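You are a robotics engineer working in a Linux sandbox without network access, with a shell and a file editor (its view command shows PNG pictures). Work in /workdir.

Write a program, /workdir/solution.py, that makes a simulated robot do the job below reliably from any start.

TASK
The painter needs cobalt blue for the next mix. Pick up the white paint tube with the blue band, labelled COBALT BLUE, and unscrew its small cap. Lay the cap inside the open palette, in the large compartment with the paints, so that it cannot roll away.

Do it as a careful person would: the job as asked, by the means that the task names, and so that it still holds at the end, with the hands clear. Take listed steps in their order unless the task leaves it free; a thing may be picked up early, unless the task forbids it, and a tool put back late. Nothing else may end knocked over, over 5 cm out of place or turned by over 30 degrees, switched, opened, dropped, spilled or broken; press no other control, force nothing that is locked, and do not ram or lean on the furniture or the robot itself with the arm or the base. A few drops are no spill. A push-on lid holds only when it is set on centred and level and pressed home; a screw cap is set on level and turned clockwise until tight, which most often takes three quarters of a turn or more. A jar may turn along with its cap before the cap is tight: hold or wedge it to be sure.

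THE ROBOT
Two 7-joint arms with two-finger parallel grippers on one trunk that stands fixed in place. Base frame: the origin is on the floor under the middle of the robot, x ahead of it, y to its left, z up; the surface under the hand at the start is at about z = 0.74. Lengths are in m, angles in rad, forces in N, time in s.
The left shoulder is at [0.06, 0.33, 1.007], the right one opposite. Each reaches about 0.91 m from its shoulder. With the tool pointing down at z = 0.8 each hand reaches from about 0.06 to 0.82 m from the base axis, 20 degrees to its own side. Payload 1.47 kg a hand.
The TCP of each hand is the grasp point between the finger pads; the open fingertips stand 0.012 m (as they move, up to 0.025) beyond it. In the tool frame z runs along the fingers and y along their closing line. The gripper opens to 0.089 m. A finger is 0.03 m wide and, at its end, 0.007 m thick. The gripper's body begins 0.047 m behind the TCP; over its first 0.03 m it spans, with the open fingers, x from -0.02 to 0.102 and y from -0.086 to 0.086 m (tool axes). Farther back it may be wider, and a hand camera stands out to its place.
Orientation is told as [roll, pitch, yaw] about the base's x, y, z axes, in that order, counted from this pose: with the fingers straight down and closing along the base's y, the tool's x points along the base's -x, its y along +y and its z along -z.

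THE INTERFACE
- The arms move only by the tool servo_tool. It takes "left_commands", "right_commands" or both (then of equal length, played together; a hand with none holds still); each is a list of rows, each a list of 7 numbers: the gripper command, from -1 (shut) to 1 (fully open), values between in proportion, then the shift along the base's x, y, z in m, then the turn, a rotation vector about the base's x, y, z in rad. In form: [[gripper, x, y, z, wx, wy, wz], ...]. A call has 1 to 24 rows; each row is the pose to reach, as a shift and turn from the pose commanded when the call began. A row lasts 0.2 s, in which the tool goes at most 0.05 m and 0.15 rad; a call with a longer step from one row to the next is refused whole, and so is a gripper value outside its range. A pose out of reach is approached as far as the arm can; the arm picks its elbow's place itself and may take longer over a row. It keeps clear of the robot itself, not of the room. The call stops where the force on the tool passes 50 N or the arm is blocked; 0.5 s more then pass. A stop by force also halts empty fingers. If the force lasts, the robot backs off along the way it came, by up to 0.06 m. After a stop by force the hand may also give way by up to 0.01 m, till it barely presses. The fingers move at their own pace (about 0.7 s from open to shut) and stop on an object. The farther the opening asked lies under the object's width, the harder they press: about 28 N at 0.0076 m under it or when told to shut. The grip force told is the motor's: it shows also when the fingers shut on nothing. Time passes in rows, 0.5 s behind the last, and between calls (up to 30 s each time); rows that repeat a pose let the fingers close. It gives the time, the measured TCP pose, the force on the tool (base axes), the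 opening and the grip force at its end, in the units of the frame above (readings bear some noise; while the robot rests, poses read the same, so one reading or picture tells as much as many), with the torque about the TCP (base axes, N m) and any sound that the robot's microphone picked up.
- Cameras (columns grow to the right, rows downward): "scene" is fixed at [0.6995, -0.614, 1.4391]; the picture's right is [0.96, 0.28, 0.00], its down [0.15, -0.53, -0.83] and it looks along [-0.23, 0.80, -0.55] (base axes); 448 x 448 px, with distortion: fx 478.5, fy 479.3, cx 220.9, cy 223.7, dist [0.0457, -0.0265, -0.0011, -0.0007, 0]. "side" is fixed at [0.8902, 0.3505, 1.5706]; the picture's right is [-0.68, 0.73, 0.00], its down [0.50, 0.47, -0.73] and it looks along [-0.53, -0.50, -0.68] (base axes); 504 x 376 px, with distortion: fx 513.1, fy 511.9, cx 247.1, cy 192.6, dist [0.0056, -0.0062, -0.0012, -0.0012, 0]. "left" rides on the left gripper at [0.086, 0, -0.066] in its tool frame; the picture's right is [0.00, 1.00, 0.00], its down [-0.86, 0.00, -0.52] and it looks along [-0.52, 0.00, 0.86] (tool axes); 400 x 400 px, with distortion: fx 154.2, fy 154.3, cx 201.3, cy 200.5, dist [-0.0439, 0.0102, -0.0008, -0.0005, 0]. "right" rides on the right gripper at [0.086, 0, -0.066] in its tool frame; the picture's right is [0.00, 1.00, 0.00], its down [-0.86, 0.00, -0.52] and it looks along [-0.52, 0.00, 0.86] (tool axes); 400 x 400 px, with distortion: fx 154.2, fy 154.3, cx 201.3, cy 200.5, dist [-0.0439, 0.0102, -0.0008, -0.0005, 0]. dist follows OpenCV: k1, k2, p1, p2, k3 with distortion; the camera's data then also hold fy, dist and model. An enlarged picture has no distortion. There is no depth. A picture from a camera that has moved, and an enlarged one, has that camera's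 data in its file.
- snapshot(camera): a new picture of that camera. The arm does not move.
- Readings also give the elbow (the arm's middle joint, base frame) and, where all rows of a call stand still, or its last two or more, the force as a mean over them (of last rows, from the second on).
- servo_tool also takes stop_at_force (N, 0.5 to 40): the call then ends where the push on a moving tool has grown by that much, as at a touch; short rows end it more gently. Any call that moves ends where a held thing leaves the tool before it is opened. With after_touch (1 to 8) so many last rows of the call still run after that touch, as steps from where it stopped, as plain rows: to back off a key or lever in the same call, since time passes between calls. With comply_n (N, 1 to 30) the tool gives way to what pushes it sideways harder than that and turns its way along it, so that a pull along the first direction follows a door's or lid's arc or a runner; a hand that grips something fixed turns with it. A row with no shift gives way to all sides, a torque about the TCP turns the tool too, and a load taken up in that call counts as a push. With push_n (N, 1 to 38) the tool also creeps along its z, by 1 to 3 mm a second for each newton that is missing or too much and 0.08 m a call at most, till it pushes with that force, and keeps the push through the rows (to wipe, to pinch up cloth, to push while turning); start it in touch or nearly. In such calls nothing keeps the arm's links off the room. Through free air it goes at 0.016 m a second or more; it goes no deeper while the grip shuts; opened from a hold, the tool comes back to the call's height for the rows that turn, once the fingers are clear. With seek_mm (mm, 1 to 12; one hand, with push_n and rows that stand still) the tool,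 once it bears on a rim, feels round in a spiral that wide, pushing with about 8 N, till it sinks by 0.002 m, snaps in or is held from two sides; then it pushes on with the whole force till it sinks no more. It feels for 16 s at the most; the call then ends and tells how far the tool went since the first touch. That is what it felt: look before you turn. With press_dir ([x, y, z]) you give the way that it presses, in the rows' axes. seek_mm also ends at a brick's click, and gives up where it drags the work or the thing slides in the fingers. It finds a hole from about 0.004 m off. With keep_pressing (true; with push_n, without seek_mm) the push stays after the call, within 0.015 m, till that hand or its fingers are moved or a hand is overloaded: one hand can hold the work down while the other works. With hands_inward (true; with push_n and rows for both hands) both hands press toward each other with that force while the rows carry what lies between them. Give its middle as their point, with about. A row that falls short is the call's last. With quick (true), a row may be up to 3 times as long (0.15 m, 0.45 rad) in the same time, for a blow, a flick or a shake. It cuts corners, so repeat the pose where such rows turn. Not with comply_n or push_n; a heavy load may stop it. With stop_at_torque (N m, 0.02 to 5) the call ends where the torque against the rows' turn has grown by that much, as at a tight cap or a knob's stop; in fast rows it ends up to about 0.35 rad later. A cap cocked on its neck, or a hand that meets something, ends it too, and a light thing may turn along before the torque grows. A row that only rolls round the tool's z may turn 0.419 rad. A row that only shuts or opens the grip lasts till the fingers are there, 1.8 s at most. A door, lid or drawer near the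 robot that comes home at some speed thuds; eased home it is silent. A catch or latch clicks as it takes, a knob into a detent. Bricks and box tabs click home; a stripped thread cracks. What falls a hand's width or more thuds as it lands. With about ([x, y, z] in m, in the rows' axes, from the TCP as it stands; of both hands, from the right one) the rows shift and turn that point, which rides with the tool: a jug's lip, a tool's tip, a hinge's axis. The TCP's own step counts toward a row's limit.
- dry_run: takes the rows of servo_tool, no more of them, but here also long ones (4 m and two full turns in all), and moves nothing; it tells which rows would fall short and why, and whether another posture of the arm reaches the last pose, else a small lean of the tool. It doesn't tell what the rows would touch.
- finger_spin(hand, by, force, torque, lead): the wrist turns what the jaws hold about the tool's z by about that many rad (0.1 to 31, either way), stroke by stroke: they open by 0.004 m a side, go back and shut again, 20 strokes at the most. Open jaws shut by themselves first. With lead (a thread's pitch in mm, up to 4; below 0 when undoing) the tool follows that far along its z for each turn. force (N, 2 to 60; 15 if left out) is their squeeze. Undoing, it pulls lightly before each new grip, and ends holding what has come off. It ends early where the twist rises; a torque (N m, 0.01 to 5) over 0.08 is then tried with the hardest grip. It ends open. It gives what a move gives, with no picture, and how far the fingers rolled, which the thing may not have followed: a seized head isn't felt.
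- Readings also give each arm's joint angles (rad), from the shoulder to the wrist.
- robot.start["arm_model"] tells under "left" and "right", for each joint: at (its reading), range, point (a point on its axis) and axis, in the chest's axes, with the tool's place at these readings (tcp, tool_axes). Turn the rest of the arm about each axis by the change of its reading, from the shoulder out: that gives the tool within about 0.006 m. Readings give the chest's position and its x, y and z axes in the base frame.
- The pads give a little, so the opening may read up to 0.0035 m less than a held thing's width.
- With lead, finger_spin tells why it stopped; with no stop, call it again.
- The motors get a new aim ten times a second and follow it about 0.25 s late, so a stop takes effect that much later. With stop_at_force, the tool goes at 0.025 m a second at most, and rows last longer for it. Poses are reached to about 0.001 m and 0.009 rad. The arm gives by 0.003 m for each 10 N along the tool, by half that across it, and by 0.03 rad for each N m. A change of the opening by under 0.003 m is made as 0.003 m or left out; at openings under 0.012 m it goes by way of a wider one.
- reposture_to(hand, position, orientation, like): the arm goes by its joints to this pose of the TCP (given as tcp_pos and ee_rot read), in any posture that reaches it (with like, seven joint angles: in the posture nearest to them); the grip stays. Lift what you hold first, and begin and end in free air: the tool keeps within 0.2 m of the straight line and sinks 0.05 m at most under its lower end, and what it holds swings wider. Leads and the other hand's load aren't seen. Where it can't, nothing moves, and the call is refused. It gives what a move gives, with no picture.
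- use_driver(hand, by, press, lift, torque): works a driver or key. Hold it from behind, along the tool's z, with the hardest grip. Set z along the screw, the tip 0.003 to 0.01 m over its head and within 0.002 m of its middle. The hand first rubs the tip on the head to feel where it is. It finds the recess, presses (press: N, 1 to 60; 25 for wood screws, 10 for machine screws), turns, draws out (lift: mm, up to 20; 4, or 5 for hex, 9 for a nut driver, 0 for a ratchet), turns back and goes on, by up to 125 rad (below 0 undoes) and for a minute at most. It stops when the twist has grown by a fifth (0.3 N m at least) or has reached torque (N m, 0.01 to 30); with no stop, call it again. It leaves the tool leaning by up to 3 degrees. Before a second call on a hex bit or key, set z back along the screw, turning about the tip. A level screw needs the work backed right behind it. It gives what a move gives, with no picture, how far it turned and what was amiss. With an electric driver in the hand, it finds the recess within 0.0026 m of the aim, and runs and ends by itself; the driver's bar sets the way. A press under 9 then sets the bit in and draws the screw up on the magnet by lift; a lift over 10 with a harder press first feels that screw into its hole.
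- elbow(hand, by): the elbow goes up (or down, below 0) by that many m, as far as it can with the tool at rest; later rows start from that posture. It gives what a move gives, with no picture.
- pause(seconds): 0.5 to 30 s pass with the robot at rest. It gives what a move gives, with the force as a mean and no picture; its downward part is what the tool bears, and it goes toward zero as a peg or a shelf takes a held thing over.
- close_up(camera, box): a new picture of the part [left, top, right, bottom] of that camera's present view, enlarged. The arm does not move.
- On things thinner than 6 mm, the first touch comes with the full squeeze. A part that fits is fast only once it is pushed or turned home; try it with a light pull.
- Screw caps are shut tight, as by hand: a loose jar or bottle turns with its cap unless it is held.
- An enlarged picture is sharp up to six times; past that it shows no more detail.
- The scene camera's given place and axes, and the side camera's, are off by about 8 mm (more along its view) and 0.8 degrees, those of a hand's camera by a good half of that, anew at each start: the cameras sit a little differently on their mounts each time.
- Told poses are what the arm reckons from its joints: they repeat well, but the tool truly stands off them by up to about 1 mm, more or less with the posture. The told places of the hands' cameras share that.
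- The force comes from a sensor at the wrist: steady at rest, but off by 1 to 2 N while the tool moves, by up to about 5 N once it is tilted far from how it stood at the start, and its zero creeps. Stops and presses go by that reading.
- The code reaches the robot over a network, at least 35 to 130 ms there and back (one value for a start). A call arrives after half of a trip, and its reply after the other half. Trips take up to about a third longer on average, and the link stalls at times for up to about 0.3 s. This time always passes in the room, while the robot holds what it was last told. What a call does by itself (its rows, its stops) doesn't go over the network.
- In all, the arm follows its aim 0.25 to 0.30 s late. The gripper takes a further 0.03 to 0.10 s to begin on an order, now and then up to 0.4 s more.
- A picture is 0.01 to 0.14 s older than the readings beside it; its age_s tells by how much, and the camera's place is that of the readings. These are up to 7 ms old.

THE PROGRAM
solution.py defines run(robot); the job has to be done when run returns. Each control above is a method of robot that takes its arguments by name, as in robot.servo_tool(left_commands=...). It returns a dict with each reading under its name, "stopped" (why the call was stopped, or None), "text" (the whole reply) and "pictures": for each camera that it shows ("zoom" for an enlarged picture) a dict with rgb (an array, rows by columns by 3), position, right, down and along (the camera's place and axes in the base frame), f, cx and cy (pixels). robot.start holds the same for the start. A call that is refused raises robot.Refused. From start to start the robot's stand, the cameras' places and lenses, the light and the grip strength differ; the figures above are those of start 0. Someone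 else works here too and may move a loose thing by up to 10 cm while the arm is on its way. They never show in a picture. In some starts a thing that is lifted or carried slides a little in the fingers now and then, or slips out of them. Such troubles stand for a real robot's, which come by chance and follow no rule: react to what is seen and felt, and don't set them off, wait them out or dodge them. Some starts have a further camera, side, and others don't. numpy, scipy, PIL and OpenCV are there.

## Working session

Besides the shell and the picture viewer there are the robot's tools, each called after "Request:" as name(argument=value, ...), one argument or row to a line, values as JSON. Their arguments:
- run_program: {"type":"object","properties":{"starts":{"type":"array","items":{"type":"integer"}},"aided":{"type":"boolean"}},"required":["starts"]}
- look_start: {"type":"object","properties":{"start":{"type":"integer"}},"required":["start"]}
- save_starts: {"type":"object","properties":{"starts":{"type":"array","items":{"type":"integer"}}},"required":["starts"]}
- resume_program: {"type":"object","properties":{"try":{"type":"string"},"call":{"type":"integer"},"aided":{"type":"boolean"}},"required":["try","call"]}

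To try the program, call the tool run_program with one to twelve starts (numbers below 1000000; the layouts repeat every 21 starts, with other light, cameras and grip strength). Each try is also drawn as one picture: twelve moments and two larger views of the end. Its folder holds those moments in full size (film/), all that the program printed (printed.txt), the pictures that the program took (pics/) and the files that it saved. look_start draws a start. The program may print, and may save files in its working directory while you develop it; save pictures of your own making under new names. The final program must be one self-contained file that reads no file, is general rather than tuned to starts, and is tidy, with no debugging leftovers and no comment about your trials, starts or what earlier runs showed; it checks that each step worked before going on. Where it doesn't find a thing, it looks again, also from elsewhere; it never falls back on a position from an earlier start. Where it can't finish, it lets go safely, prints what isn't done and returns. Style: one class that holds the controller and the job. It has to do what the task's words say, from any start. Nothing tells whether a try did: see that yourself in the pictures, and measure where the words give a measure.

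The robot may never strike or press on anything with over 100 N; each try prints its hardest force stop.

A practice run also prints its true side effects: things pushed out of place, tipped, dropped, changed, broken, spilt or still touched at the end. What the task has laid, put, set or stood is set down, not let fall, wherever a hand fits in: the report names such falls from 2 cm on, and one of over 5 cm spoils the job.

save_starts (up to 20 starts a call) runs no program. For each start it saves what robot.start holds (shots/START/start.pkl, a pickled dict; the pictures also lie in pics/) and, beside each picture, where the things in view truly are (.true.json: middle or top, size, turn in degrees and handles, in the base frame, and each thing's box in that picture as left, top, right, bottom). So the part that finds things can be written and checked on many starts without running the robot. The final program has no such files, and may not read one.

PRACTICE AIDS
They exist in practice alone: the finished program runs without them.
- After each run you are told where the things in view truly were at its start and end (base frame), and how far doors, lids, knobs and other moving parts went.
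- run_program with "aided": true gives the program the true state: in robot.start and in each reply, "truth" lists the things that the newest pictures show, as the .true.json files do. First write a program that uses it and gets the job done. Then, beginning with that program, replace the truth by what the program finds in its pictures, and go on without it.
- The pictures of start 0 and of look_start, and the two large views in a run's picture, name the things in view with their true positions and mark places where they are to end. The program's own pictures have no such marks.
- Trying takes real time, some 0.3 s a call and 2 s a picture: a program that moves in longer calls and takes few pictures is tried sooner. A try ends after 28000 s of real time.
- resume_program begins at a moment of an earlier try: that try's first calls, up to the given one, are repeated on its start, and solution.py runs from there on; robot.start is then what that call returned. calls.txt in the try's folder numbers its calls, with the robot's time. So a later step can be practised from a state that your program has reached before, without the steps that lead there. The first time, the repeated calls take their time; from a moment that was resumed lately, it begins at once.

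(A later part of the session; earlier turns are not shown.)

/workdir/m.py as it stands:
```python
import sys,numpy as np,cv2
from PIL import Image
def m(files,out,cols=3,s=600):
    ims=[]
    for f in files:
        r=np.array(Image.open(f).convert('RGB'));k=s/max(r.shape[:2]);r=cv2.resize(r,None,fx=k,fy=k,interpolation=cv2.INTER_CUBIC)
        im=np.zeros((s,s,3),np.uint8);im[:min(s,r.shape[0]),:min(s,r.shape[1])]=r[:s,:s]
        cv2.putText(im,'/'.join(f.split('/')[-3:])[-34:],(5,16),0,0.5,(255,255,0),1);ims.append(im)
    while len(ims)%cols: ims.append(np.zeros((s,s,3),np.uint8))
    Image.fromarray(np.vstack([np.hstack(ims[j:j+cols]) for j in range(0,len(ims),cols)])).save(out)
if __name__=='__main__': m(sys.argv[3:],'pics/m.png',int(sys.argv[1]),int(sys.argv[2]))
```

Request:
run_program(
  starts=[311201,311202,311203,311204,311205,311206,842017,842018,842019,842020,842021,842022],
)

```text
start 311201: the program ran to its end; ended at 151 s after 63 calls; force stops 0; side effects: none; picture: runs/034_start311201/film.png
truly, at the start (base frame, m): paint tube middle [0.43, 0.004, 0.748], turned -180.0 degrees; tube cap middle [0.43, 0.059, 0.756], turned -180.0 degrees
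truly, at the end (base frame, m): paint tube middle [0.431, 0.005, 0.748], turned -179.0 degrees; water mister middle [0.57, 0.54, 0.852], turned -90.0 degrees; rigger brush middle [0.761, -0.257, 0.914], turned 5.0 degrees; paint tube middle [0.636, 0.384, 0.748], turned 98.0 degrees; detail brush middle [0.769, -0.266, 0.901], turned 5.0 degrees; round brush middle [0.772, -0.246, 0.901], turned 5.0 degrees; tube cap middle [0.69, 0.392, 0.756], turned 98.0 degrees
truly, parts that move: upper paint drawer slides from 0 (shut) to 155 (open) mm: 0 at the start, 0 to 0 on the way, 0 at the end; palette lid turns from 0 (shut) to 109 (open) degrees: 109 at the start, 109 to 109 on the way, 109 at the end; lower paint drawer slides from 0 (shut) to 155 (open) mm: 0 at the start, 0 to 0 on the way, 0 at the end; bucket handle turns from -36 (shut) to 100 (open) degrees: -36 at the start, -36 to -36 on the way, -36 at the end; easel frame turns from 0 (shut) to 7 (open) degrees: 0 at the start, 0 to 0 on the way, 0 at the end
Done: the cap is unscrewed and lies in the palette's large compartment.

start 311202: the program ran to its end; ended at 175 s after 81 calls; force stops 0; side effects: none; picture: runs/034_start311202/film.png
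truly, at the start (base frame, m): paint tube middle [0.48, 0.004, 0.748], turned -180.0 degrees; tube cap middle [0.48, 0.059, 0.756], turned -180.0 degrees
truly, at the end (base frame, m): paint tube middle [0.479, -0.001, 0.748], turned -179.0 degrees; water mister trigger middle [0.62, 0.57, 0.92], turned to -0.0 degrees (shut 0.0, open 20.0); water mister middle [0.62, 0.54, 0.852], turned -90.0 degrees; rigger brush middle [0.811, -0.259, 0.914], turned 5.0 degrees; paint tube middle [0.686, 0.384, 0.748], turned 98.0 degrees
truly, parts that move: upper paint drawer slides from 0 (shut) to 155 (open) mm: 0 at the start, 0 to 0 on the way, 0 at the end; palette lid turns from 0 (shut) to 109 (open) degrees: 109 at the start, 109 to 109 on the way, 109 at the end; lower paint drawer slides from 0 (shut) to 155 (open) mm: 0 at the start, 0 to 0 on the way, 0 at the end; water mister trigger turns from 0 (shut) to 20 (open) degrees: -0 at the start, -0 to -0 on the way, -0 at the end; bucket handle turns from -36 (shut) to 100 (open) degrees: -36 at the start, -36 to -36 on the way, -36 at the end
Done: the cap is unscrewed and lies in the palette's large compartment.

start 311203: the program ran to its end; ended at 144 s after 67 calls; force stops 0; side effects: none; picture: runs/034_start311203/film.png
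truly, at the start (base frame, m): paint tube middle [0.43, 0.055, 0.748], turned -180.0 degrees; tube cap middle [0.43, 0.109, 0.756], turned -180.0 degrees; palette middle [0.762, -0.07, 0.909], turned -175.0 degrees; test board middle [0.755, -0.037, 0.89], turned -175.0 degrees
truly, at the end (base frame, m): paint tube middle [0.431, 0.056, 0.748], turned -180.0 degrees; water mister middle [0.57, 0.59, 0.852], turned -90.0 degrees; rigger brush middle [0.761, -0.207, 0.914], turned 5.0 degrees; paint tube middle [0.636, 0.434, 0.748], turned 98.0 degrees; detail brush middle [0.769, -0.216, 0.901], turned 5.0 degrees; round brush middle [0.772, -0.197, 0.901], turned 5.0 degrees
truly, parts that move: upper paint drawer slides from 0 (shut) to 155 (open) mm: 0 at the start, 0 to 0 on the way, 0 at the end; palette lid turns from 0 (shut) to 109 (open) degrees: 109 at the start, 109 to 109 on the way, 109 at the end; lower paint drawer slides from 0 (shut) to 155 (open) mm: 0 at the start, 0 to 0 on the way, 0 at the end; easel frame turns from 0 (shut) to 7 (open) degrees: 0 at the start, 0 to 0 on the way, 0 at the end; bucket handle turns from -36 (shut) to 100 (open) degrees: -36 at the start, -36 to -36 on the way, -36 at the end
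Done: the cap is unscrewed and lies in the palette's large compartment.

start 311204: the program ran to its end; ended at 159 s after 63 calls; force stops 0; side effects: none; picture: runs/034_start311204/film.png
truly, at the start (base frame, m): paint tube middle [0.43, 0.004, 0.748], turned -180.0 degrees; tube cap middle [0.43, 0.059, 0.756], turned -180.0 degrees
truly, at the end (base frame, m): paint tube middle [0.43, 0.004, 0.748], turned -180.0 degrees; water mister middle [0.57, 0.54, 0.852], turned -90.0 degrees; rigger brush middle [0.761, -0.257, 0.914], turned 5.0 degrees; paint tube middle [0.636, 0.384, 0.748], turned 98.0 degrees; detail brush middle [0.769, -0.266, 0.901], turned 5.0 degrees; round brush middle [0.772, -0.246, 0.901], turned 5.0 degrees
truly, parts that move: upper paint drawer slides from 0 (shut) to 155 (open) mm: 0 at the start, 0 to 0 on the way, 0 at the end; palette lid turns from 0 (shut) to 109 (open) degrees: 109 at the start, 109 to 109 on the way, 109 at the end; lower paint drawer slides from 0 (shut) to 155 (open) mm: 0 at the start, 0 to 0 on the way, 0 at the end; bucket handle turns from -36 (shut) to 100 (open) degrees: -36 at the start, -36 to -36 on the way, -36 at the end; easel frame turns from 0 (shut) to 7 (open) degrees: 0 at the start, 0 to 0 on the way, 0 at the end
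Done: the cap is unscrewed and lies in the palette's large compartment.

start 311205: the program ran to its end; ended at 156 s after 63 calls; force stops 0; side effects: none; picture: runs/034_start311205/film.png
truly, at the start (base frame, m): paint tube middle [0.48, 0.004, 0.748], turned -180.0 degrees; tube cap middle [0.48, 0.059, 0.756], turned -180.0 degrees
truly, at the end (base frame, m): paint tube middle [0.48, 0.001, 0.748], turned 179.0 degrees; water mister middle [0.62, 0.54, 0.852], turned -90.0 degrees; rigger brush middle [0.811, -0.259, 0.914], turned 5.0 degrees
truly, parts that move: upper paint drawer slides from 0 (shut) to 155 (open) mm: 0 at the start, 0 to 0 on the way, 0 at the end; palette lid turns from 0 (shut) to 109 (open) degrees: 109 at the start, 109 to 109 on the way, 109 at the end; lower paint drawer slides from 0 (shut) to 155 (open) mm: 0 at the start, 0 to 0 on the way, 0 at the end; bucket handle turns from -36 (shut) to 100 (open) degrees: -36 at the start, -36 to -36 on the way, -36 at the end
Done: the cap is unscrewed and lies in the palette's large compartment.

start 311206: the program ran to its end; ended at 158 s after 63 calls; force stops 0; side effects: none; picture: runs/034_start311206/film.png
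truly, at the start (base frame, m): paint tube middle [0.43, 0.054, 0.748], turned -180.0 degrees; tube cap middle [0.43, 0.109, 0.756], turned -180.0 degrees
truly, at the end (base frame, m): paint tube middle [0.43, 0.055, 0.748], turned -180.0 degrees; water mister middle [0.57, 0.59, 0.852], turned -90.0 degrees; rigger brush middle [0.761, -0.207, 0.914], turned 5.0 degrees; paint tube middle [0.636, 0.434, 0.748], turned 98.0 degrees; detail brush middle [0.769, -0.216, 0.901], turned 5.0 degrees; round brush middle [0.772, -0.196, 0.901], turned 5.0 degrees
truly, parts that move: upper paint drawer slides from 0 (shut) to 155 (open) mm: 0 at the start, 0 to 0 on the way, 0 at the end; palette lid turns from 0 (shut) to 109 (open) degrees: 109 at the start, 109 to 109 on the way, 109 at the end; lower paint drawer slides from 0 (shut) to 155 (open) mm: 0 at the start, 0 to 0 on the way, 0 at the end; easel frame turns from 0 (shut) to 7 (open) degrees: 0 at the start, 0 to 0 on the way, 0 at the end
Done: the cap is unscrewed and lies in the palette's large compartment.

start 842017: the program ran to its end; ended at 139 s after 63 calls; force stops 0; side effects: none; picture: runs/034_start842017/film.png
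truly, at the start (base frame, m): paint tube middle [0.43, 0.054, 0.748], turned -180.0 degrees; tube cap middle [0.43, 0.109, 0.756], turned -180.0 degrees
truly, at the end (base frame, m): paint tube middle [0.429, 0.054, 0.748], turned 180.0 degrees; water mister middle [0.57, 0.59, 0.852], turned -90.0 degrees; rigger brush middle [0.761, -0.207, 0.914], turned 5.0 degrees; paint tube middle [0.636, 0.434, 0.748], turned 98.0 degrees; detail brush middle [0.769, -0.216, 0.901], turned 5.0 degrees; round brush middle [0.772, -0.196, 0.901], turned 5.0 degrees
truly, parts that move: upper paint drawer slides from 0 (shut) to 155 (open) mm: 0 at the start, 0 to 0 on the way, 0 at the end; palette lid turns from 0 (shut) to 109 (open) degrees: 109 at the start, 109 to 109 on the way, 109 at the end; lower paint drawer slides from 0 (shut) to 155 (open) mm: 0 at the start, 0 to 0 on the way, 0 at the end; easel frame turns from 0 (shut) to 7 (open) degrees: 0 at the start, 0 to 0 on the way, 0 at the end
Done: the cap is unscrewed and lies in the palette's large compartment.

start 842018: the program ran to its end; ended at 158 s after 63 calls; force stops 0; side effects: none; picture: runs/034_start842018/film.png
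truly, at the start (base frame, m): paint tube middle [0.43, 0.004, 0.748], turned -180.0 degrees; tube cap middle [0.43, 0.059, 0.756], turned -180.0 degrees
truly, at the end (base frame, m): paint tube middle [0.43, 0.005, 0.748], turned 180.0 degrees; water mister trigger middle [0.57, 0.57, 0.92], turned to -0.0 degrees (shut 0.0, open 20.0); water mister middle [0.57, 0.54, 0.852], turned -90.0 degrees; rigger brush middle [0.761, -0.257, 0.914], turned 5.0 degrees; detail brush middle [0.769, -0.266, 0.901], turned 5.0 degrees; paint tube middle [0.636, 0.384, 0.748], turned 98.0 degrees; round brush middle [0.772, -0.246, 0.901], turned 5.0 degrees; tube cap middle [0.69, 0.392, 0.756], turned 98.0 degrees
truly, parts that move: upper paint drawer slides from 0 (shut) to 155 (open) mm: 0 at the start, 0 to 0 on the way, 0 at the end; palette lid turns from 0 (shut) to 109 (open) degrees: 109 at the start, 109 to 109 on the way, 109 at the end; lower paint drawer slides from 0 (shut) to 155 (open) mm: 0 at the start, 0 to 0 on the way, 0 at the end; water mister trigger turns from 0 (shut) to 20 (open) degrees: -0 at the start, -0 to -0 on the way, -0 at the end; easel frame turns from 0 (shut) to 7 (open) degrees: 0 at the start, 0 to 0 on the way, 0 at the end
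Done: the cap is unscrewed and lies in the palette's large compartment.

start 842019: the program ran to its end; ended at 155 s after 63 calls; force stops 0; side effects: none; picture: runs/034_start842019/film.png
truly, at the start (base frame, m): paint tube middle [0.48, 0.004, 0.748], turned -180.0 degrees; tube cap middle [0.48, 0.059, 0.756], turned -180.0 degrees
truly, at the end (base frame, m): paint tube middle [0.48, 0.005, 0.748], turned -180.0 degrees; water mister middle [0.62, 0.54, 0.852], turned -90.0 degrees; rigger brush middle [0.811, -0.26, 0.914], turned 6.0 degrees
truly, parts that move: upper paint drawer slides from 0 (shut) to 155 (open) mm: 0 at the start, 0 to 0 on the way, 0 at the end; palette lid turns from 0 (shut) to 109 (open) degrees: 109 at the start, 109 to 109 on the way, 109 at the end; lower paint drawer slides from 0 (shut) to 155 (open) mm: 0 at the start, 0 to 0 on the way, 0 at the end; water mister trigger turns from 0 (shut) to 20 (open) degrees: -0 at the start, -0 to -0 on the way, -0 at the end; bucket handle turns from -36 (shut) to 100 (open) degrees: -36 at the start, -36 to -36 on the way, -36 at the end
Done: the cap is unscrewed and lies in the palette's large compartment.

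start 842020: the program ran to its end; ended at 159 s after 63 calls; force stops 0; side effects: none; picture: runs/034_start842020/film.png
truly, at the start (base frame, m): paint tube middle [0.43, 0.055, 0.748], turned -180.0 degrees; tube cap middle [0.43, 0.109, 0.756], turned -180.0 degrees
truly, at the end (base frame, m): paint tube middle [0.429, 0.054, 0.748], turned 179.0 degrees; water mister middle [0.57, 0.59, 0.852], turned -90.0 degrees; rigger brush middle [0.761, -0.206, 0.914], turned 5.0 degrees; paint tube middle [0.636, 0.434, 0.748], turned 98.0 degrees; detail brush middle [0.769, -0.216, 0.901], turned 5.0 degrees; round brush middle [0.772, -0.196, 0.901], turned 5.0 degrees
truly, parts that move: upper paint drawer slides from 0 (shut) to 155 (open) mm: 0 at the start, 0 to 0 on the way, 0 at the end; palette lid turns from 0 (shut) to 109 (open) degrees: 109 at the start, 109 to 109 on the way, 109 at the end; lower paint drawer slides from 0 (shut) to 155 (open) mm: 0 at the start, 0 to 0 on the way, 0 at the end; easel frame turns from 0 (shut) to 7 (open) degrees: 0 at the start, 0 to 0 on the way, 0 at the end; bucket handle turns from -36 (shut) to 100 (open) degrees: -36 at the start, -36 to -36 on the way, -36 at the end
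Done: the cap is unscrewed and lies in the palette's large compartment.

start 842021: the program ran to its end; ended at 142 s after 63 calls; force stops 0; side effects: none; picture: runs/034_start842021/film.png
truly, at the start (base frame, m): paint tube middle [0.43, 0.004, 0.748], turned -180.0 degrees; tube cap middle [0.43, 0.059, 0.756], turned -180.0 degrees; water mister trigger middle [0.57, 0.57, 0.92], turned to -0.0 degrees (shut 0.0, open 20.0)
truly, at the end (base frame, m): paint tube middle [0.431, 0.005, 0.748], turned -180.0 degrees; water mister middle [0.57, 0.54, 0.852], turned -90.0 degrees; rigger brush middle [0.761, -0.257, 0.914], turned 5.0 degrees; paint tube middle [0.636, 0.384, 0.748], turned 98.0 degrees; detail brush middle [0.769, -0.266, 0.901], turned 5.0 degrees; round brush middle [0.772, -0.246, 0.901], turned 5.0 degrees; tube cap middle [0.731, -0.11, 0.903], turned 146.0 degrees; tube cap middle [0.69, 0.392, 0.756], turned 98.0 degrees
truly, parts that move: water mister trigger turns from 0 (shut) to 20 (open) degrees: -0 at the start, -0 to -0 on the way, -0 at the end; upper paint drawer slides from 0 (shut) to 155 (open) mm: 0 at the start, 0 to 0 on the way, 0 at the end; palette lid turns from 0 (shut) to 109 (open) degrees: 109 at the start, 109 to 109 on the way, 109 at the end; lower paint drawer slides from 0 (shut) to 155 (open) mm: 0 at the start, 0 to 0 on the way, 0 at the end; bucket handle turns from -36 (shut) to 100 (open) degrees: -36 at the start, -36 to -36 on the way, -36 at the end
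Done: the cap is unscrewed and lies in the palette's large compartment.

start 842022: the program ran to its end; ended at 154 s after 63 calls; force stops 0; side effects: none; picture: runs/034_start842022/film.png
truly, at the start (base frame, m): paint tube middle [0.48, 0.004, 0.748], turned -180.0 degrees; tube cap middle [0.48, 0.059, 0.756], turned -180.0 degrees
truly, at the end (base frame, m): paint tube middle [0.48, 0.005, 0.748], turned 179.0 degrees; water mister middle [0.62, 0.54, 0.852], turned -90.0 degrees; rigger brush middle [0.811, -0.258, 0.914], turned 5.0 degrees
truly, parts that move: upper paint drawer slides from 0 (shut) to 155 (open) mm: 0 at the start, 0 to 0 on the way, 0 at the end; palette lid turns from 0 (shut) to 109 (open) degrees: 109 at the start, 109 to 109 on the way, 109 at the end; lower paint drawer slides from 0 (shut) to 155 (open) mm: 0 at the start, 0 to 0 on the way, 0 at the end; bucket handle turns from -36 (shut) to 100 (open) degrees: -36 at the start, -36 to -36 on the way, -36 at the end
Done: the cap is unscrewed and lies in the palette's large compartment.
```

```bash
cd /workdir && md5sum solution.py main.py && python3 story.py 'runs/034_*'; python3 m.py 4 350 $(for d in runs/034_*; do ls $d/pics/*_zoom.png | tail -1; done); ls -d runs/034_*
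```

```text
814b2ee57e9470eea48014b87d465f06  solution.py
814b2ee57e9470eea48014b87d465f06  main.py
start311201 .... P012 T018@26ddddH034cccc L P077 | spin ['112.5'] pause [] 
start311202 .... P012 T018@26dddd T037@46ddddH053cccc L P098 | spin ['135.6'] pause [] 
start311203 .... P012 T018@27ddddH034cccc L P083 | spin ['104.5'] pause [] 
start311204 .... P012 T018@28ddddH034cccc L P077 | spin ['117.3'] pause [] 
start311205 .... P012 T018@28ddddH034cccc L P076 | spin ['115.4'] pause [] 
start311206 .... P012 T018@28ddddH034cccc L P078 | spin ['116.2'] pause [] 
start842017 .... P012 T018@26ddddH034cccc L P078 | spin ['99.4'] pause [] 
start842018 .... P012 T018@27ddddH034cccc L P078 | spin ['115.7'] pause [] 
start842019 .... P012 T018@28ddddH034cccc L P077 | spin ['115.3'] pause [] 
start842020 .... P012 T018@27ddddH034cccc L P077 | spin ['116.5'] pause [] 
start842021 .... P012 T018@27ddddH034cccc L P078 | spin ['101.9'] pause [] 
start842022 .... P012 T018@27ddddH034cccc L P077 | spin ['114.8'] pause [] 
runs/034_start311201
runs/034_start311202
runs/034_start311203
runs/034_start311204
runs/034_start311205
runs/034_start311206
runs/034_start842017
runs/034_start842018
runs/034_start842019
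runs/034_start842020
runs/034_start842021
runs/034_start842022
```

View /workdir/pics/m.png

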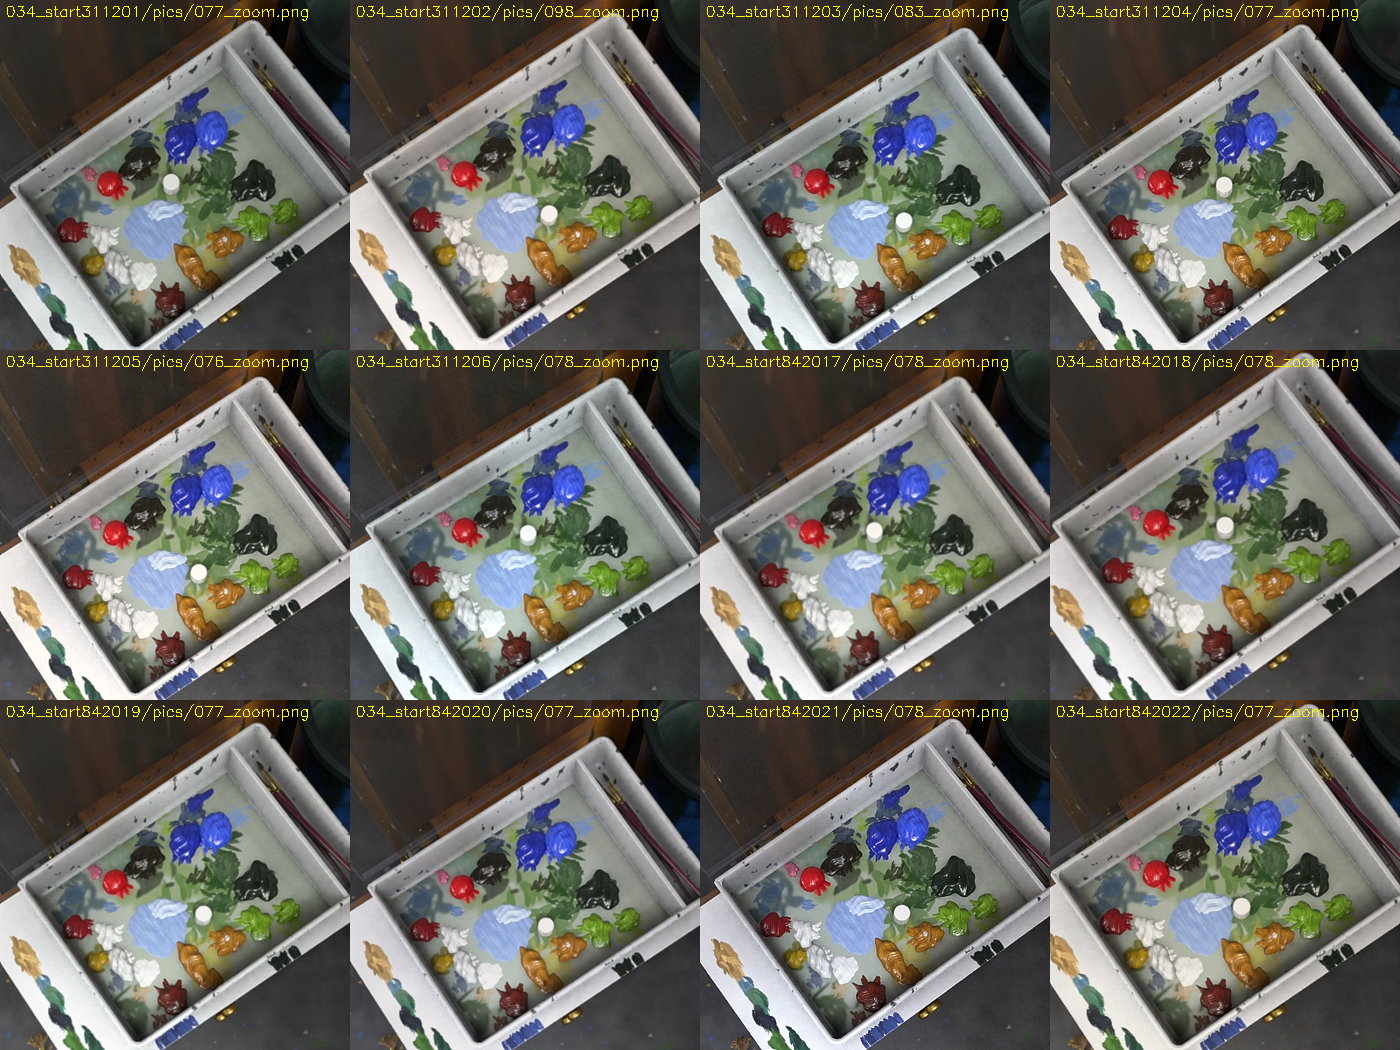

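```bash
cd /workdir && md5sum solution.py && for s in 311202 311203; do echo "== $s"; ls runs/034_start$s; cat runs/034_start$s/printed.txt; cut -c1-220 runs/034_start$s/calls.txt; done
```

```text
814b2ee57e9470eea48014b87d465f06  solution.py
== 311202
calls.txt
film
film.png
pics
printed.txt
solution.py
Done: the cap is unscrewed and lies in the palette's large compartment.
1 1.2 s servo_tool
2 2.9 s servo_tool
3 8.1 s servo_tool
4 8.1 s close_up
5 8.3 s snapshot
6 10.5 s servo_tool
7 10.5 s close_up
8 10.8 s snapshot
9 13.8 s servo_tool
10 13.9 s close_up
11 15.1 s servo_tool
12 18.0 s servo_tool
13 22.4 s servo_tool
14 26.6 s servo_tool
15 26.6 s snapshot
16 28.5 s servo_tool
17 28.5 s close_up
18 28.7 s close_up
19 32.0 s servo_tool
20 32.1 s close_up
21 34.8 s servo_tool
22 34.9 s close_up
23 36.4 s servo_tool
24 37.3 s servo_tool
25 38.3 s servo_tool
26 39.5 s servo_tool
27 41.9 s servo_tool
28 43.4 s servo_tool
29 44.4 s servo_tool
30 46.7 s servo_tool
31 46.8 s snapshot
32 48.6 s servo_tool
33 48.6 s close_up
34 48.8 s close_up
35 52.1 s servo_tool
36 52.2 s close_up
37 54.9 s servo_tool
38 55.0 s close_up
39 56.3 s servo_tool
40 57.3 s servo_tool
41 58.3 s servo_tool
42 59.5 s servo_tool
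43 61.7 s servo_tool
44 61.7 s close_up
45 64.9 s servo_tool
46 64.9 s close_up
47 68.1 s servo_tool
48 71.2 s servo_tool
49 71.2 s close_up
50 74.4 s servo_tool
51 77.4 s servo_tool
52 77.4 s close_up
53 79.0 s servo_tool
54 79.0 s close_up
55 80.0 s servo_tool
56 81.0 s servo_tool
57 84.2 s servo_tool
58 85.4 s servo_tool
59 86.6 s servo_tool
60 87.9 s servo_tool
61 135.6 s finger_spin
62 137.5 s servo_tool
63 138.9 s servo_tool
64 140.2 s servo_tool
65 142.6 s servo_tool
66 143.3 s servo_tool
67 145.9 s servo_tool
68 147.1 s servo_tool
69 148.8 s servo_tool
70 152.4 s servo_tool
71 156.2 s servo_tool
72 159.8 s servo_tool
73 162.3 s servo_tool
74 162.4 s snapshot
75 164.2 s servo_tool
76 167.3 s servo_tool
77 168.3 s servo_tool
78 169.5 s servo_tool
79 172.0 s servo_tool
80 172.1 s close_up
81 175.2 s servo_tool
== 311203
calls.txt
film
film.png
pics
printed.txt
solution.py
Done: the cap is unscrewed and lies in the palette's large compartment.
1 1.2 s servo_tool
2 3.1 s servo_tool
3 8.3 s servo_tool
4 8.4 s close_up
5 8.6 s snapshot
6 10.6 s servo_tool
7 10.7 s close_up
8 10.9 s snapshot
9 14.5 s servo_tool
10 14.6 s close_up
11 15.9 s servo_tool
12 18.3 s servo_tool
13 22.7 s servo_tool
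14 27.0 s servo_tool
15 27.0 s snapshot
16 28.7 s servo_tool
17 28.8 s close_up
18 29.0 s close_up
19 32.3 s servo_tool
20 32.4 s close_up
21 35.0 s servo_tool
22 35.1 s close_up
23 36.6 s servo_tool
24 37.6 s servo_tool
25 38.6 s servo_tool
26 40.1 s servo_tool
27 42.4 s servo_tool
28 42.5 s close_up
29 45.4 s servo_tool
30 45.5 s close_up
31 48.9 s servo_tool
32 51.9 s servo_tool
33 51.9 s close_up
34 55.1 s servo_tool
35 58.1 s servo_tool
36 58.1 s close_up
37 59.7 s servo_tool
38 59.8 s close_up
39 60.8 s servo_tool
40 61.8 s servo_tool
41 64.9 s servo_tool
42 65.7 s servo_tool
43 66.7 s servo_tool
44 68.0 s servo_tool
45 69.0 s servo_tool
46 70.2 s servo_tool
47 104.5 s finger_spin
48 106.3 s servo_tool
49 107.5 s servo_tool
50 108.9 s servo_tool
51 111.2 s servo_tool
52 112.0 s servo_tool
53 114.8 s servo_tool
54 116.0 s servo_tool
55 117.8 s servo_tool
56 120.9 s servo_tool
57 124.7 s servo_tool
58 128.3 s servo_tool
59 131.1 s servo_tool
60 131.1 s snapshot
61 132.9 s servo_tool
62 135.7 s servo_tool
63 137.5 s servo_tool
64 139.4 s servo_tool
65 141.2 s servo_tool
66 141.3 s close_up
67 144.2 s servo_tool
```

```bash
cd /workdir && echo "== 311204 (plain, for comparison)"; cut -c1-160 runs/034_start311204/calls.txt; ls runs/034_start311202/pics runs/034_start311202/film | head -150; cat m.py
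```

```text
== 311204 (plain, for comparison)
1 1.2 s servo_tool
2 3.0 s servo_tool
3 8.2 s servo_tool
4 8.3 s close_up
5 8.6 s snapshot
6 11.3 s servo_tool
7 11.4 s close_up
8 11.6 s snapshot
9 15.3 s servo_tool
10 15.4 s close_up
11 16.7 s servo_tool
12 19.5 s servo_tool
13 23.9 s servo_tool
14 28.1 s servo_tool
15 28.3 s snapshot
16 30.0 s servo_tool
17 30.1 s close_up
18 30.3 s close_up
19 33.7 s servo_tool
20 33.8 s close_up
21 36.5 s servo_tool
22 36.6 s close_up
23 38.0 s servo_tool
24 39.1 s servo_tool
25 40.1 s servo_tool
26 41.2 s servo_tool
27 43.5 s servo_tool
28 43.6 s close_up
29 47.7 s servo_tool
30 47.8 s close_up
31 51.2 s servo_tool
32 54.3 s servo_tool
33 54.4 s close_up
34 57.6 s servo_tool
35 60.6 s servo_tool
36 60.8 s close_up
37 62.4 s servo_tool
38 62.5 s close_up
39 63.6 s servo_tool
40 64.6 s servo_tool
41 67.9 s servo_tool
42 69.2 s servo_tool
43 117.3 s finger_spin
44 119.3 s servo_tool
45 120.8 s servo_tool
46 123.0 s servo_tool
47 125.3 s servo_tool
48 126.2 s servo_tool
49 129.1 s servo_tool
50 130.3 s servo_tool
51 132.1 s servo_tool
52 135.8 s servo_tool
53 140.4 s servo_tool
54 144.0 s servo_tool
55 146.6 s servo_tool
56 146.7 s snapshot
57 148.6 s servo_tool
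58 151.6 s servo_tool
59 152.6 s servo_tool
60 154.0 s servo_tool
61 156.2 s servo_tool
62 156.2 s close_up
63 159.3 s servo_tool
runs/034_start311202/film:
00_0s.png
01_14s.png
02_22s.png
03_35s.png
04_49s.png
05_62s.png
06_68s.png
07_80s.png
08_136s.png
09_152s.png
10_162s.png
11_175s.png

runs/034_start311202/pics:
000_left.json
000_left.png
000_right.json
000_right.png
000_scene.json
000_scene.png
000_side.json
000_side.png
005_zoom.json
005_zoom.png
006_left.json
006_left.png
008_zoom.json
008_zoom.png
009_left.json
009_left.png
012_zoom.json
012_zoom.png
018_right.json
018_right.png
021_zoom.json
021_zoom.png
022_zoom.json
022_zoom.png
024_zoom.json
024_zoom.png
027_zoom.json
027_zoom.png
037_right.json
037_right.png
040_zoom.json
040_zoom.png
041_zoom.json
041_zoom.png
043_zoom.json
043_zoom.png
046_zoom.json
046_zoom.png
053_zoom.json
053_zoom.png
055_zoom.json
055_zoom.png
059_zoom.json
059_zoom.png
063_zoom.json
063_zoom.png
065_zoom.json
065_zoom.png
091_left.json
091_left.png
098_zoom.json
098_zoom.png
import sys,numpy as np,cv2
from PIL import Image
def m(files,out,cols=3,s=600):
    ims=[]
    for f in files:
        r=np.array(Image.open(f).convert('RGB'));k=s/max(r.shape[:2]);r=cv2.resize(r,None,fx=k,fy=k,interpolation=cv2.INTER_CUBIC)
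        im=np.zeros((s,s,3),np.uint8);im[:min(s,r.shape[0]),:min(s,r.shape[1])]=r[:s,:s]
        cv2.putText(im,'/'.join(f.split('/')[-3:])[-34:],(5,16),0,0.5,(255,255,0),1);ims.append(im)
    while len(ims)%cols: ims.append(np.zeros((s,s,3),np.uint8))
    Image.fromarray(np.vstack([np.hstack(ims[j:j+cols]) for j in range(0,len(ims),cols)])).save(out)
if __name__=='__main__': m(sys.argv[3:],'pics/m.png',int(sys.argv[1]),int(sys.argv[2]))
```

```bash
cd /workdir && python3 m.py 4 380 runs/034_start311202/pics/018_right.png runs/034_start311202/pics/027_zoom.png runs/034_start311202/pics/037_right.png runs/034_start311202/pics/046_zoom.png runs/034_start311202/film/00_0s.png runs/034_start311202/film/11_175s.png runs/034_start311203/film/00_0s.png $(ls runs/034_start311203/film/11_*) && grep -n "def " solution.py
```

```text
51:    def __init__(self, robot):
68:    def turn(axes, angles):
72:    def tilt(start, end):
77:    def unit(vectors):
80:    def pointing_down(self, yaw, pitch=0.0):
83:    def upright(self, axes):
87:    def bearing(hand, point):
90:    def reaching_out(self, hand, point, lean):
94:    def posed(self, curves, axis="z"):
96:        def at(poses):
102:    def finger_outline(width):
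112:    def tube_surface(self, lie, along, around):
120:    def tube_outline(self, lie):
130:    def cap_outline(axes):
136:    def rim_outline():
144:    def look(self, camera, box=None):
153:    def eye(self, picture):
160:    def project(self, picture, points):
173:    def plan_view(self, picture, centre, half, cell):
181:    def contrast(self, picture, curves, blur):
194:    def fit(self, pictures, outline, guess, span, lever=0.05, steps=(0.0015, 0.0005, 0.00015)):
207:    def calibrate(self, hand):
219:    def paints_in(self, picture, height):
231:    def agreement(self, pictures, centre):
240:    def palette_in(self, pictures):
258:    def beyond(self, half, points):
262:    def outside_compartment(self, points):
266:    def free_spot(self, hand):
279:    def aligned(plan, reference):
293:    def new_in_palette(self, picture):
308:    def behind_chest(self, picture, points):
319:    def tube_in(self, picture, around, half):
344:    def heading_from(whiteness, band):
351:        def mean(aside):
359:    def wears_cap(self, picture, tube):
366:    def held_tube(self):
381:    def cap_top_in(self, pictures, guess, axes, span):
388:    def white_dots(self, picture, around, half):
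398:        def circle(image, radius, count, outside):
412:    def peak(dots, places):
417:    def dots_on_table(self, picture, around, half):
436:    def pose(self, hand):
440:    def move(self, hand, place=None, axes=None, stride=0.04, swing=0.13, touch=None):
468:    def travel(self, hand, place, axes, stride=0.04):
478:    def shift(self, hand, by, **options):
481:    def rise(self, hand, height):
486:    def servo(self, hand, rows, **options):
492:    def grip(self, hand, *openings):
497:    def holds(self, hand, widths):
499:        def filled():
507:    def holds_tube(self):
510:    def holds_cap(self):
513:    def park(self, hand):
520:    def make_room_for(self, hand):
523:    def set_down(self, hand, place, axes, opening):
533:    def find_palette(self, hand):
551:    def view_palette(self, hand):
558:    def table_views(self):
570:    def find_tube(self):
577:    def find_loose_cap(self):
592:    def straddle_tube(self, tube):
621:    def tip_tube_flat(self):
629:    def pick_tube(self):
650:    def put_tube_back(self):
655:    def straddle_cap(self):
685:    def loosen_cap(self):
695:    def ease_tube_grip(self):
707:    def twist_cap_off(self):
721:    def open_tube(self):
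736:    def approach_to_cap(self, cap):
751:    def pinch_cap(self, landing, toward, slide):
765:    def pick_cap(self, cap):
795:    def fetch_cap(self):
799:    def lay_cap(self):
826:    def cap_in_palette(self):
830:    def work(self):
848:    def clear_hands(self):
861:    def run(self):
874:def run(robot):
```

View /workdir/pics/m.png

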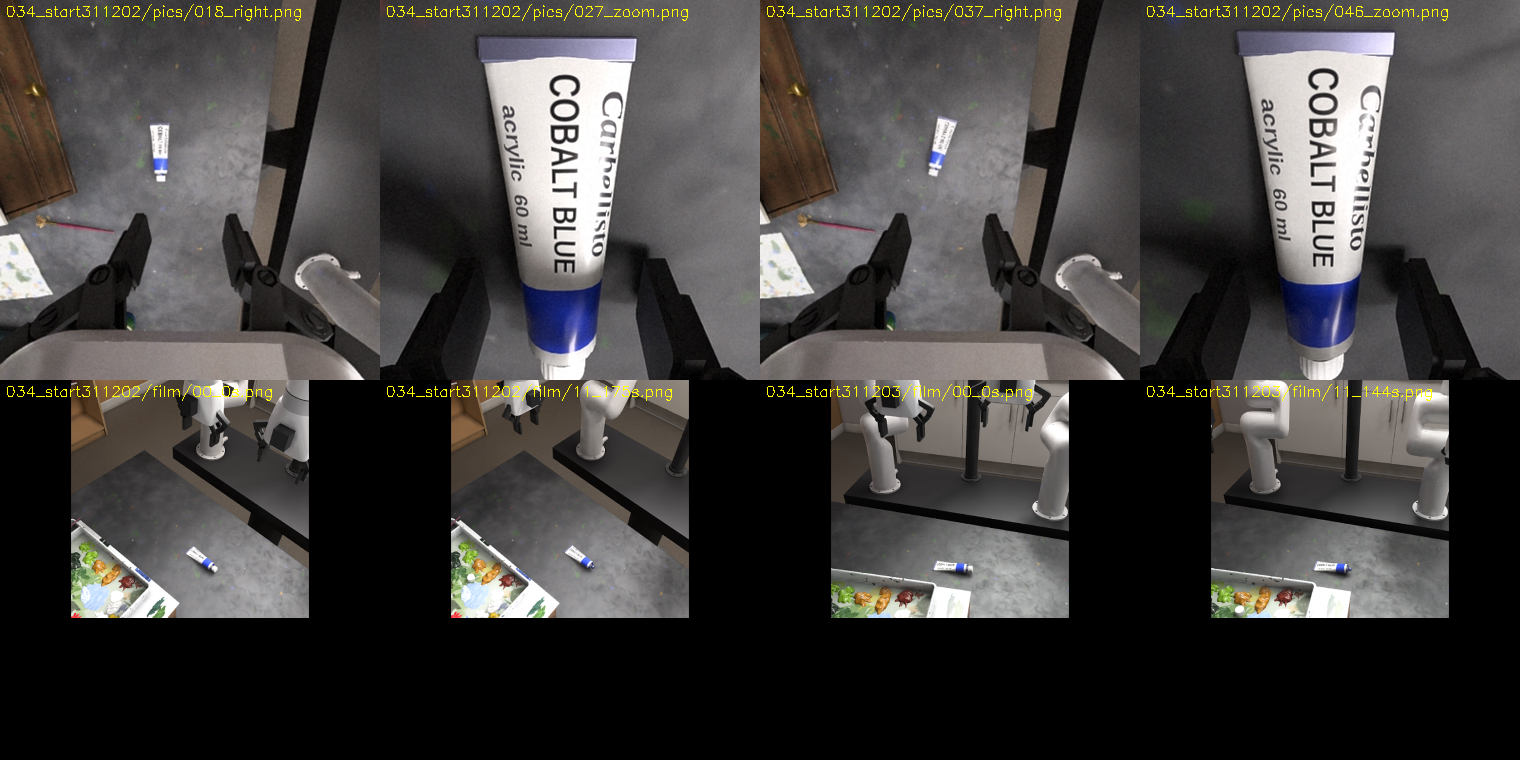

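```bash
cd /workdir && sed -n 486,532p solution.py && sed -n 629,735p solution.py && md5sum solution.py runs/034_start311203/solution.py
```

```text
    def servo(self, hand, rows, **options):
        grip = 2 * self.opening[hand] / FULL_OPENING - 1
        commands = [[float(value) for value in (grip, *row)] for row in rows]
        self.state = self.robot.servo_tool(**{hand + "_commands": commands}, **options)
        return not self.state["stopped"]

    def grip(self, hand, *openings):
        for opening in openings:
            self.opening[hand] = opening
            self.servo(hand, [np.zeros(6)])

    def holds(self, hand, widths):
        """Whether the fingers press on something this wide; a weak reading is taken again."""
        def filled():
            width = self.state[hand + "_gripper_width"]
            return max(widths[0], self.opening[hand] + 0.001) < width < widths[1]

        if filled() and self.state[hand + "_finger_force"] < 3:
            self.state = self.robot.pause(seconds=0.5)
        return filled() and self.state[hand + "_finger_force"] > 1.5

    def holds_tube(self):
        return self.cap_hand == "left" and self.holds("right", TUBE_WIDTHS)

    def holds_cap(self):
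        return self.holds(self.cap_hand, CAP_WIDTHS)

    def park(self, hand):
        """Withdraw a hand to its own side, fingers down."""
        place, axes = self.pose(hand)
        if np.linalg.norm(place - PARK[hand]) > 0.01:
            self.rise(hand, TABLE_Z + 0.13)
            self.travel(hand, PARK[hand], self.upright(axes))

    def make_room_for(self, hand):
        self.park("right" if hand == "left" else "left")

    def set_down(self, hand, place, axes, opening):
        """Lower what the hand holds until it touches the table, let go and rise."""
        for height, stride in ((0.025, 0.02), (-0.003, 0.003)):
            if self.holds(hand, (CAP_WIDTHS[0], TUBE_WIDTHS[1])):
                self.move(hand, place + height * UP, axes, stride, touch=3)
        self.grip(hand, opening)
        self.rise(hand, TABLE_Z + 0.13)

    # ---------------------------------------------------------------- the steps of the job

    def pick_tube(self):
        """Lift the tube by its band and raise its cap toward the left hand."""
        self.rise("right", TABLE_Z + 0.05)
        self.grip("right", 0.058)
        lie = self.straddle_tube(self.find_tube())
        if lie == "on edge":
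            self.tip_tube_flat()
        if lie != "flat":
            return False
        self.tube_rest = self.tube_rest or self.pose("right")
        self.grip("right", 0.034, FIRM_OPENING)
        if not (self.holds_tube() and self.rise("right", TABLE_Z + 0.05)):
            return False
        x = min(0.44, self.palette["middle"][0] - 0.32)
        for height, pitch in ((0.05, 0.0), (0.097, -0.73)):
            axes = self.pointing_down(np.pi / 2, pitch)
            if not (self.holds_tube()
                    and self.move("right", (x, 0.01, TABLE_Z + height), axes, 0.02, 0.1)):
                return False
        return self.holds_tube()

    def put_tube_back(self):
        place, axes = self.tube_rest
        self.move("right", place + 0.025 * UP, self.pointing_down(np.pi / 2), 0.02, 0.1)
        self.set_down("right", place, axes, 0.058)

    def straddle_cap(self):
        """Bring the open left fingers round the cap, their roll axis on the tube's axis."""
        held = self.held_tube()
        if held is None:
            return False
        top, direction = held
        across = -self.pose("right")[1][:, 1]
        axes = np.c_[across, np.cross(across, direction), -direction]
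        if not self.move("left", top + 0.06 * direction, axes):
            return False
        top = self.cap_top_in([self.look("left", NEAR_BOX)], top, axes, [0, 0.012, 0.012])
        if top is None:
            return False
        pictures = []
        for roll in (np.pi, 0):     # the camera's errors cancel between opposite views
            if not self.move("left", top + 0.034 * direction, axes @ self.turn("z", roll)):
                return False
            pictures.append(self.look("left", NEAR_BOX))
        top = self.cap_top_in(pictures, top, axes, [0.004, 0.004, 0.005])
        if top is None:
            return False
        tops = [self.cap_top_in([picture], top, axes, [0.002, 0.002, 0]) for picture in pictures]
        if any(top is None for top in tops) or not self.holds_tube():
            return False
        top = np.mean(tops, 0)
        if not self.move("left", top + 0.013 * direction, touch=4):
            return False
        now = self.cap_top_in([self.look("left", NEAR_BOX)], top, axes, [0, 0.006, 0.006])
        return now is not None and np.linalg.norm(now - top) < 0.0025 and self.holds_tube()

    def loosen_cap(self):
        """Turn the cap against the firm grip on the tube until it no longer resists."""
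        self.cap_turned = True
        for angle in (1.0, 0.6, 0.6):
            axis = self.pose("left")[1][:, 2]
            self.servo("left", [[0, 0, 0, *(-part * axis)] for part in np.linspace(0, angle, 13)])
            if abs(axis @ self.state["left_ft_torque"]) < 0.08:
                break
        return self.holds_cap() and self.holds_tube()

    def ease_tube_grip(self):
        """Find a grip that keeps the tube from turning but presses no paint out."""
        opening = self.state["right_gripper_width"] - 0.0028
        for tolerance in (1.3, 1.5, 2.0, 2.5, 3.0):
            self.grip("right", opening)
            excess = self.state["right_finger_force"] - GENTLE_FORCE
            if abs(excess) < tolerance:
                return self.holds_tube()
            opening += excess / 2800
            self.grip("right", FIRM_OPENING)    # the jaws make no small changes directly
        return False

    def twist_cap_off(self):
        self.grip("left", 0.022, 0.0)
        if not (self.holds_cap() and self.loosen_cap() and self.ease_tube_grip()):
            return False
        for _ in range(3):
            self.state = self.robot.finger_spin(hand="left", by=-18.0, force=15,
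                                                torque=0.6, lead=-2.0)
            if self.state["stopped"] or not self.holds_tube():
                break
        if not (self.holds_cap() and self.holds_tube()):
            return False
        away = -0.03 * self.pose("left")[1][:, 2]
        return self.shift("left", away, stride=0.005, touch=4) and self.holds_tube()

    def open_tube(self):
        """One attempt at taking the cap off; it ends with the tube on the table."""
        if self.pick_tube():
            self.cap_off = self.straddle_cap() and self.twist_cap_off()
            if not self.cap_off:
                self.grip("left", 0.04)
            place, axes = self.pose("left")
            if place[1] < 0.15:
                self.shift("left", -0.03 * axes[:, 2], stride=0.01)
                self.shift("left", [0, 0.15, 0])
            if not self.holds_cap() or self.tube_rest[0][1] > 0.1:
                self.park("left")
        if self.holds_tube():
            self.put_tube_back()

814b2ee57e9470eea48014b87d465f06  solution.py
814b2ee57e9470eea48014b87d465f06  runs/034_start311203/solution.py
```

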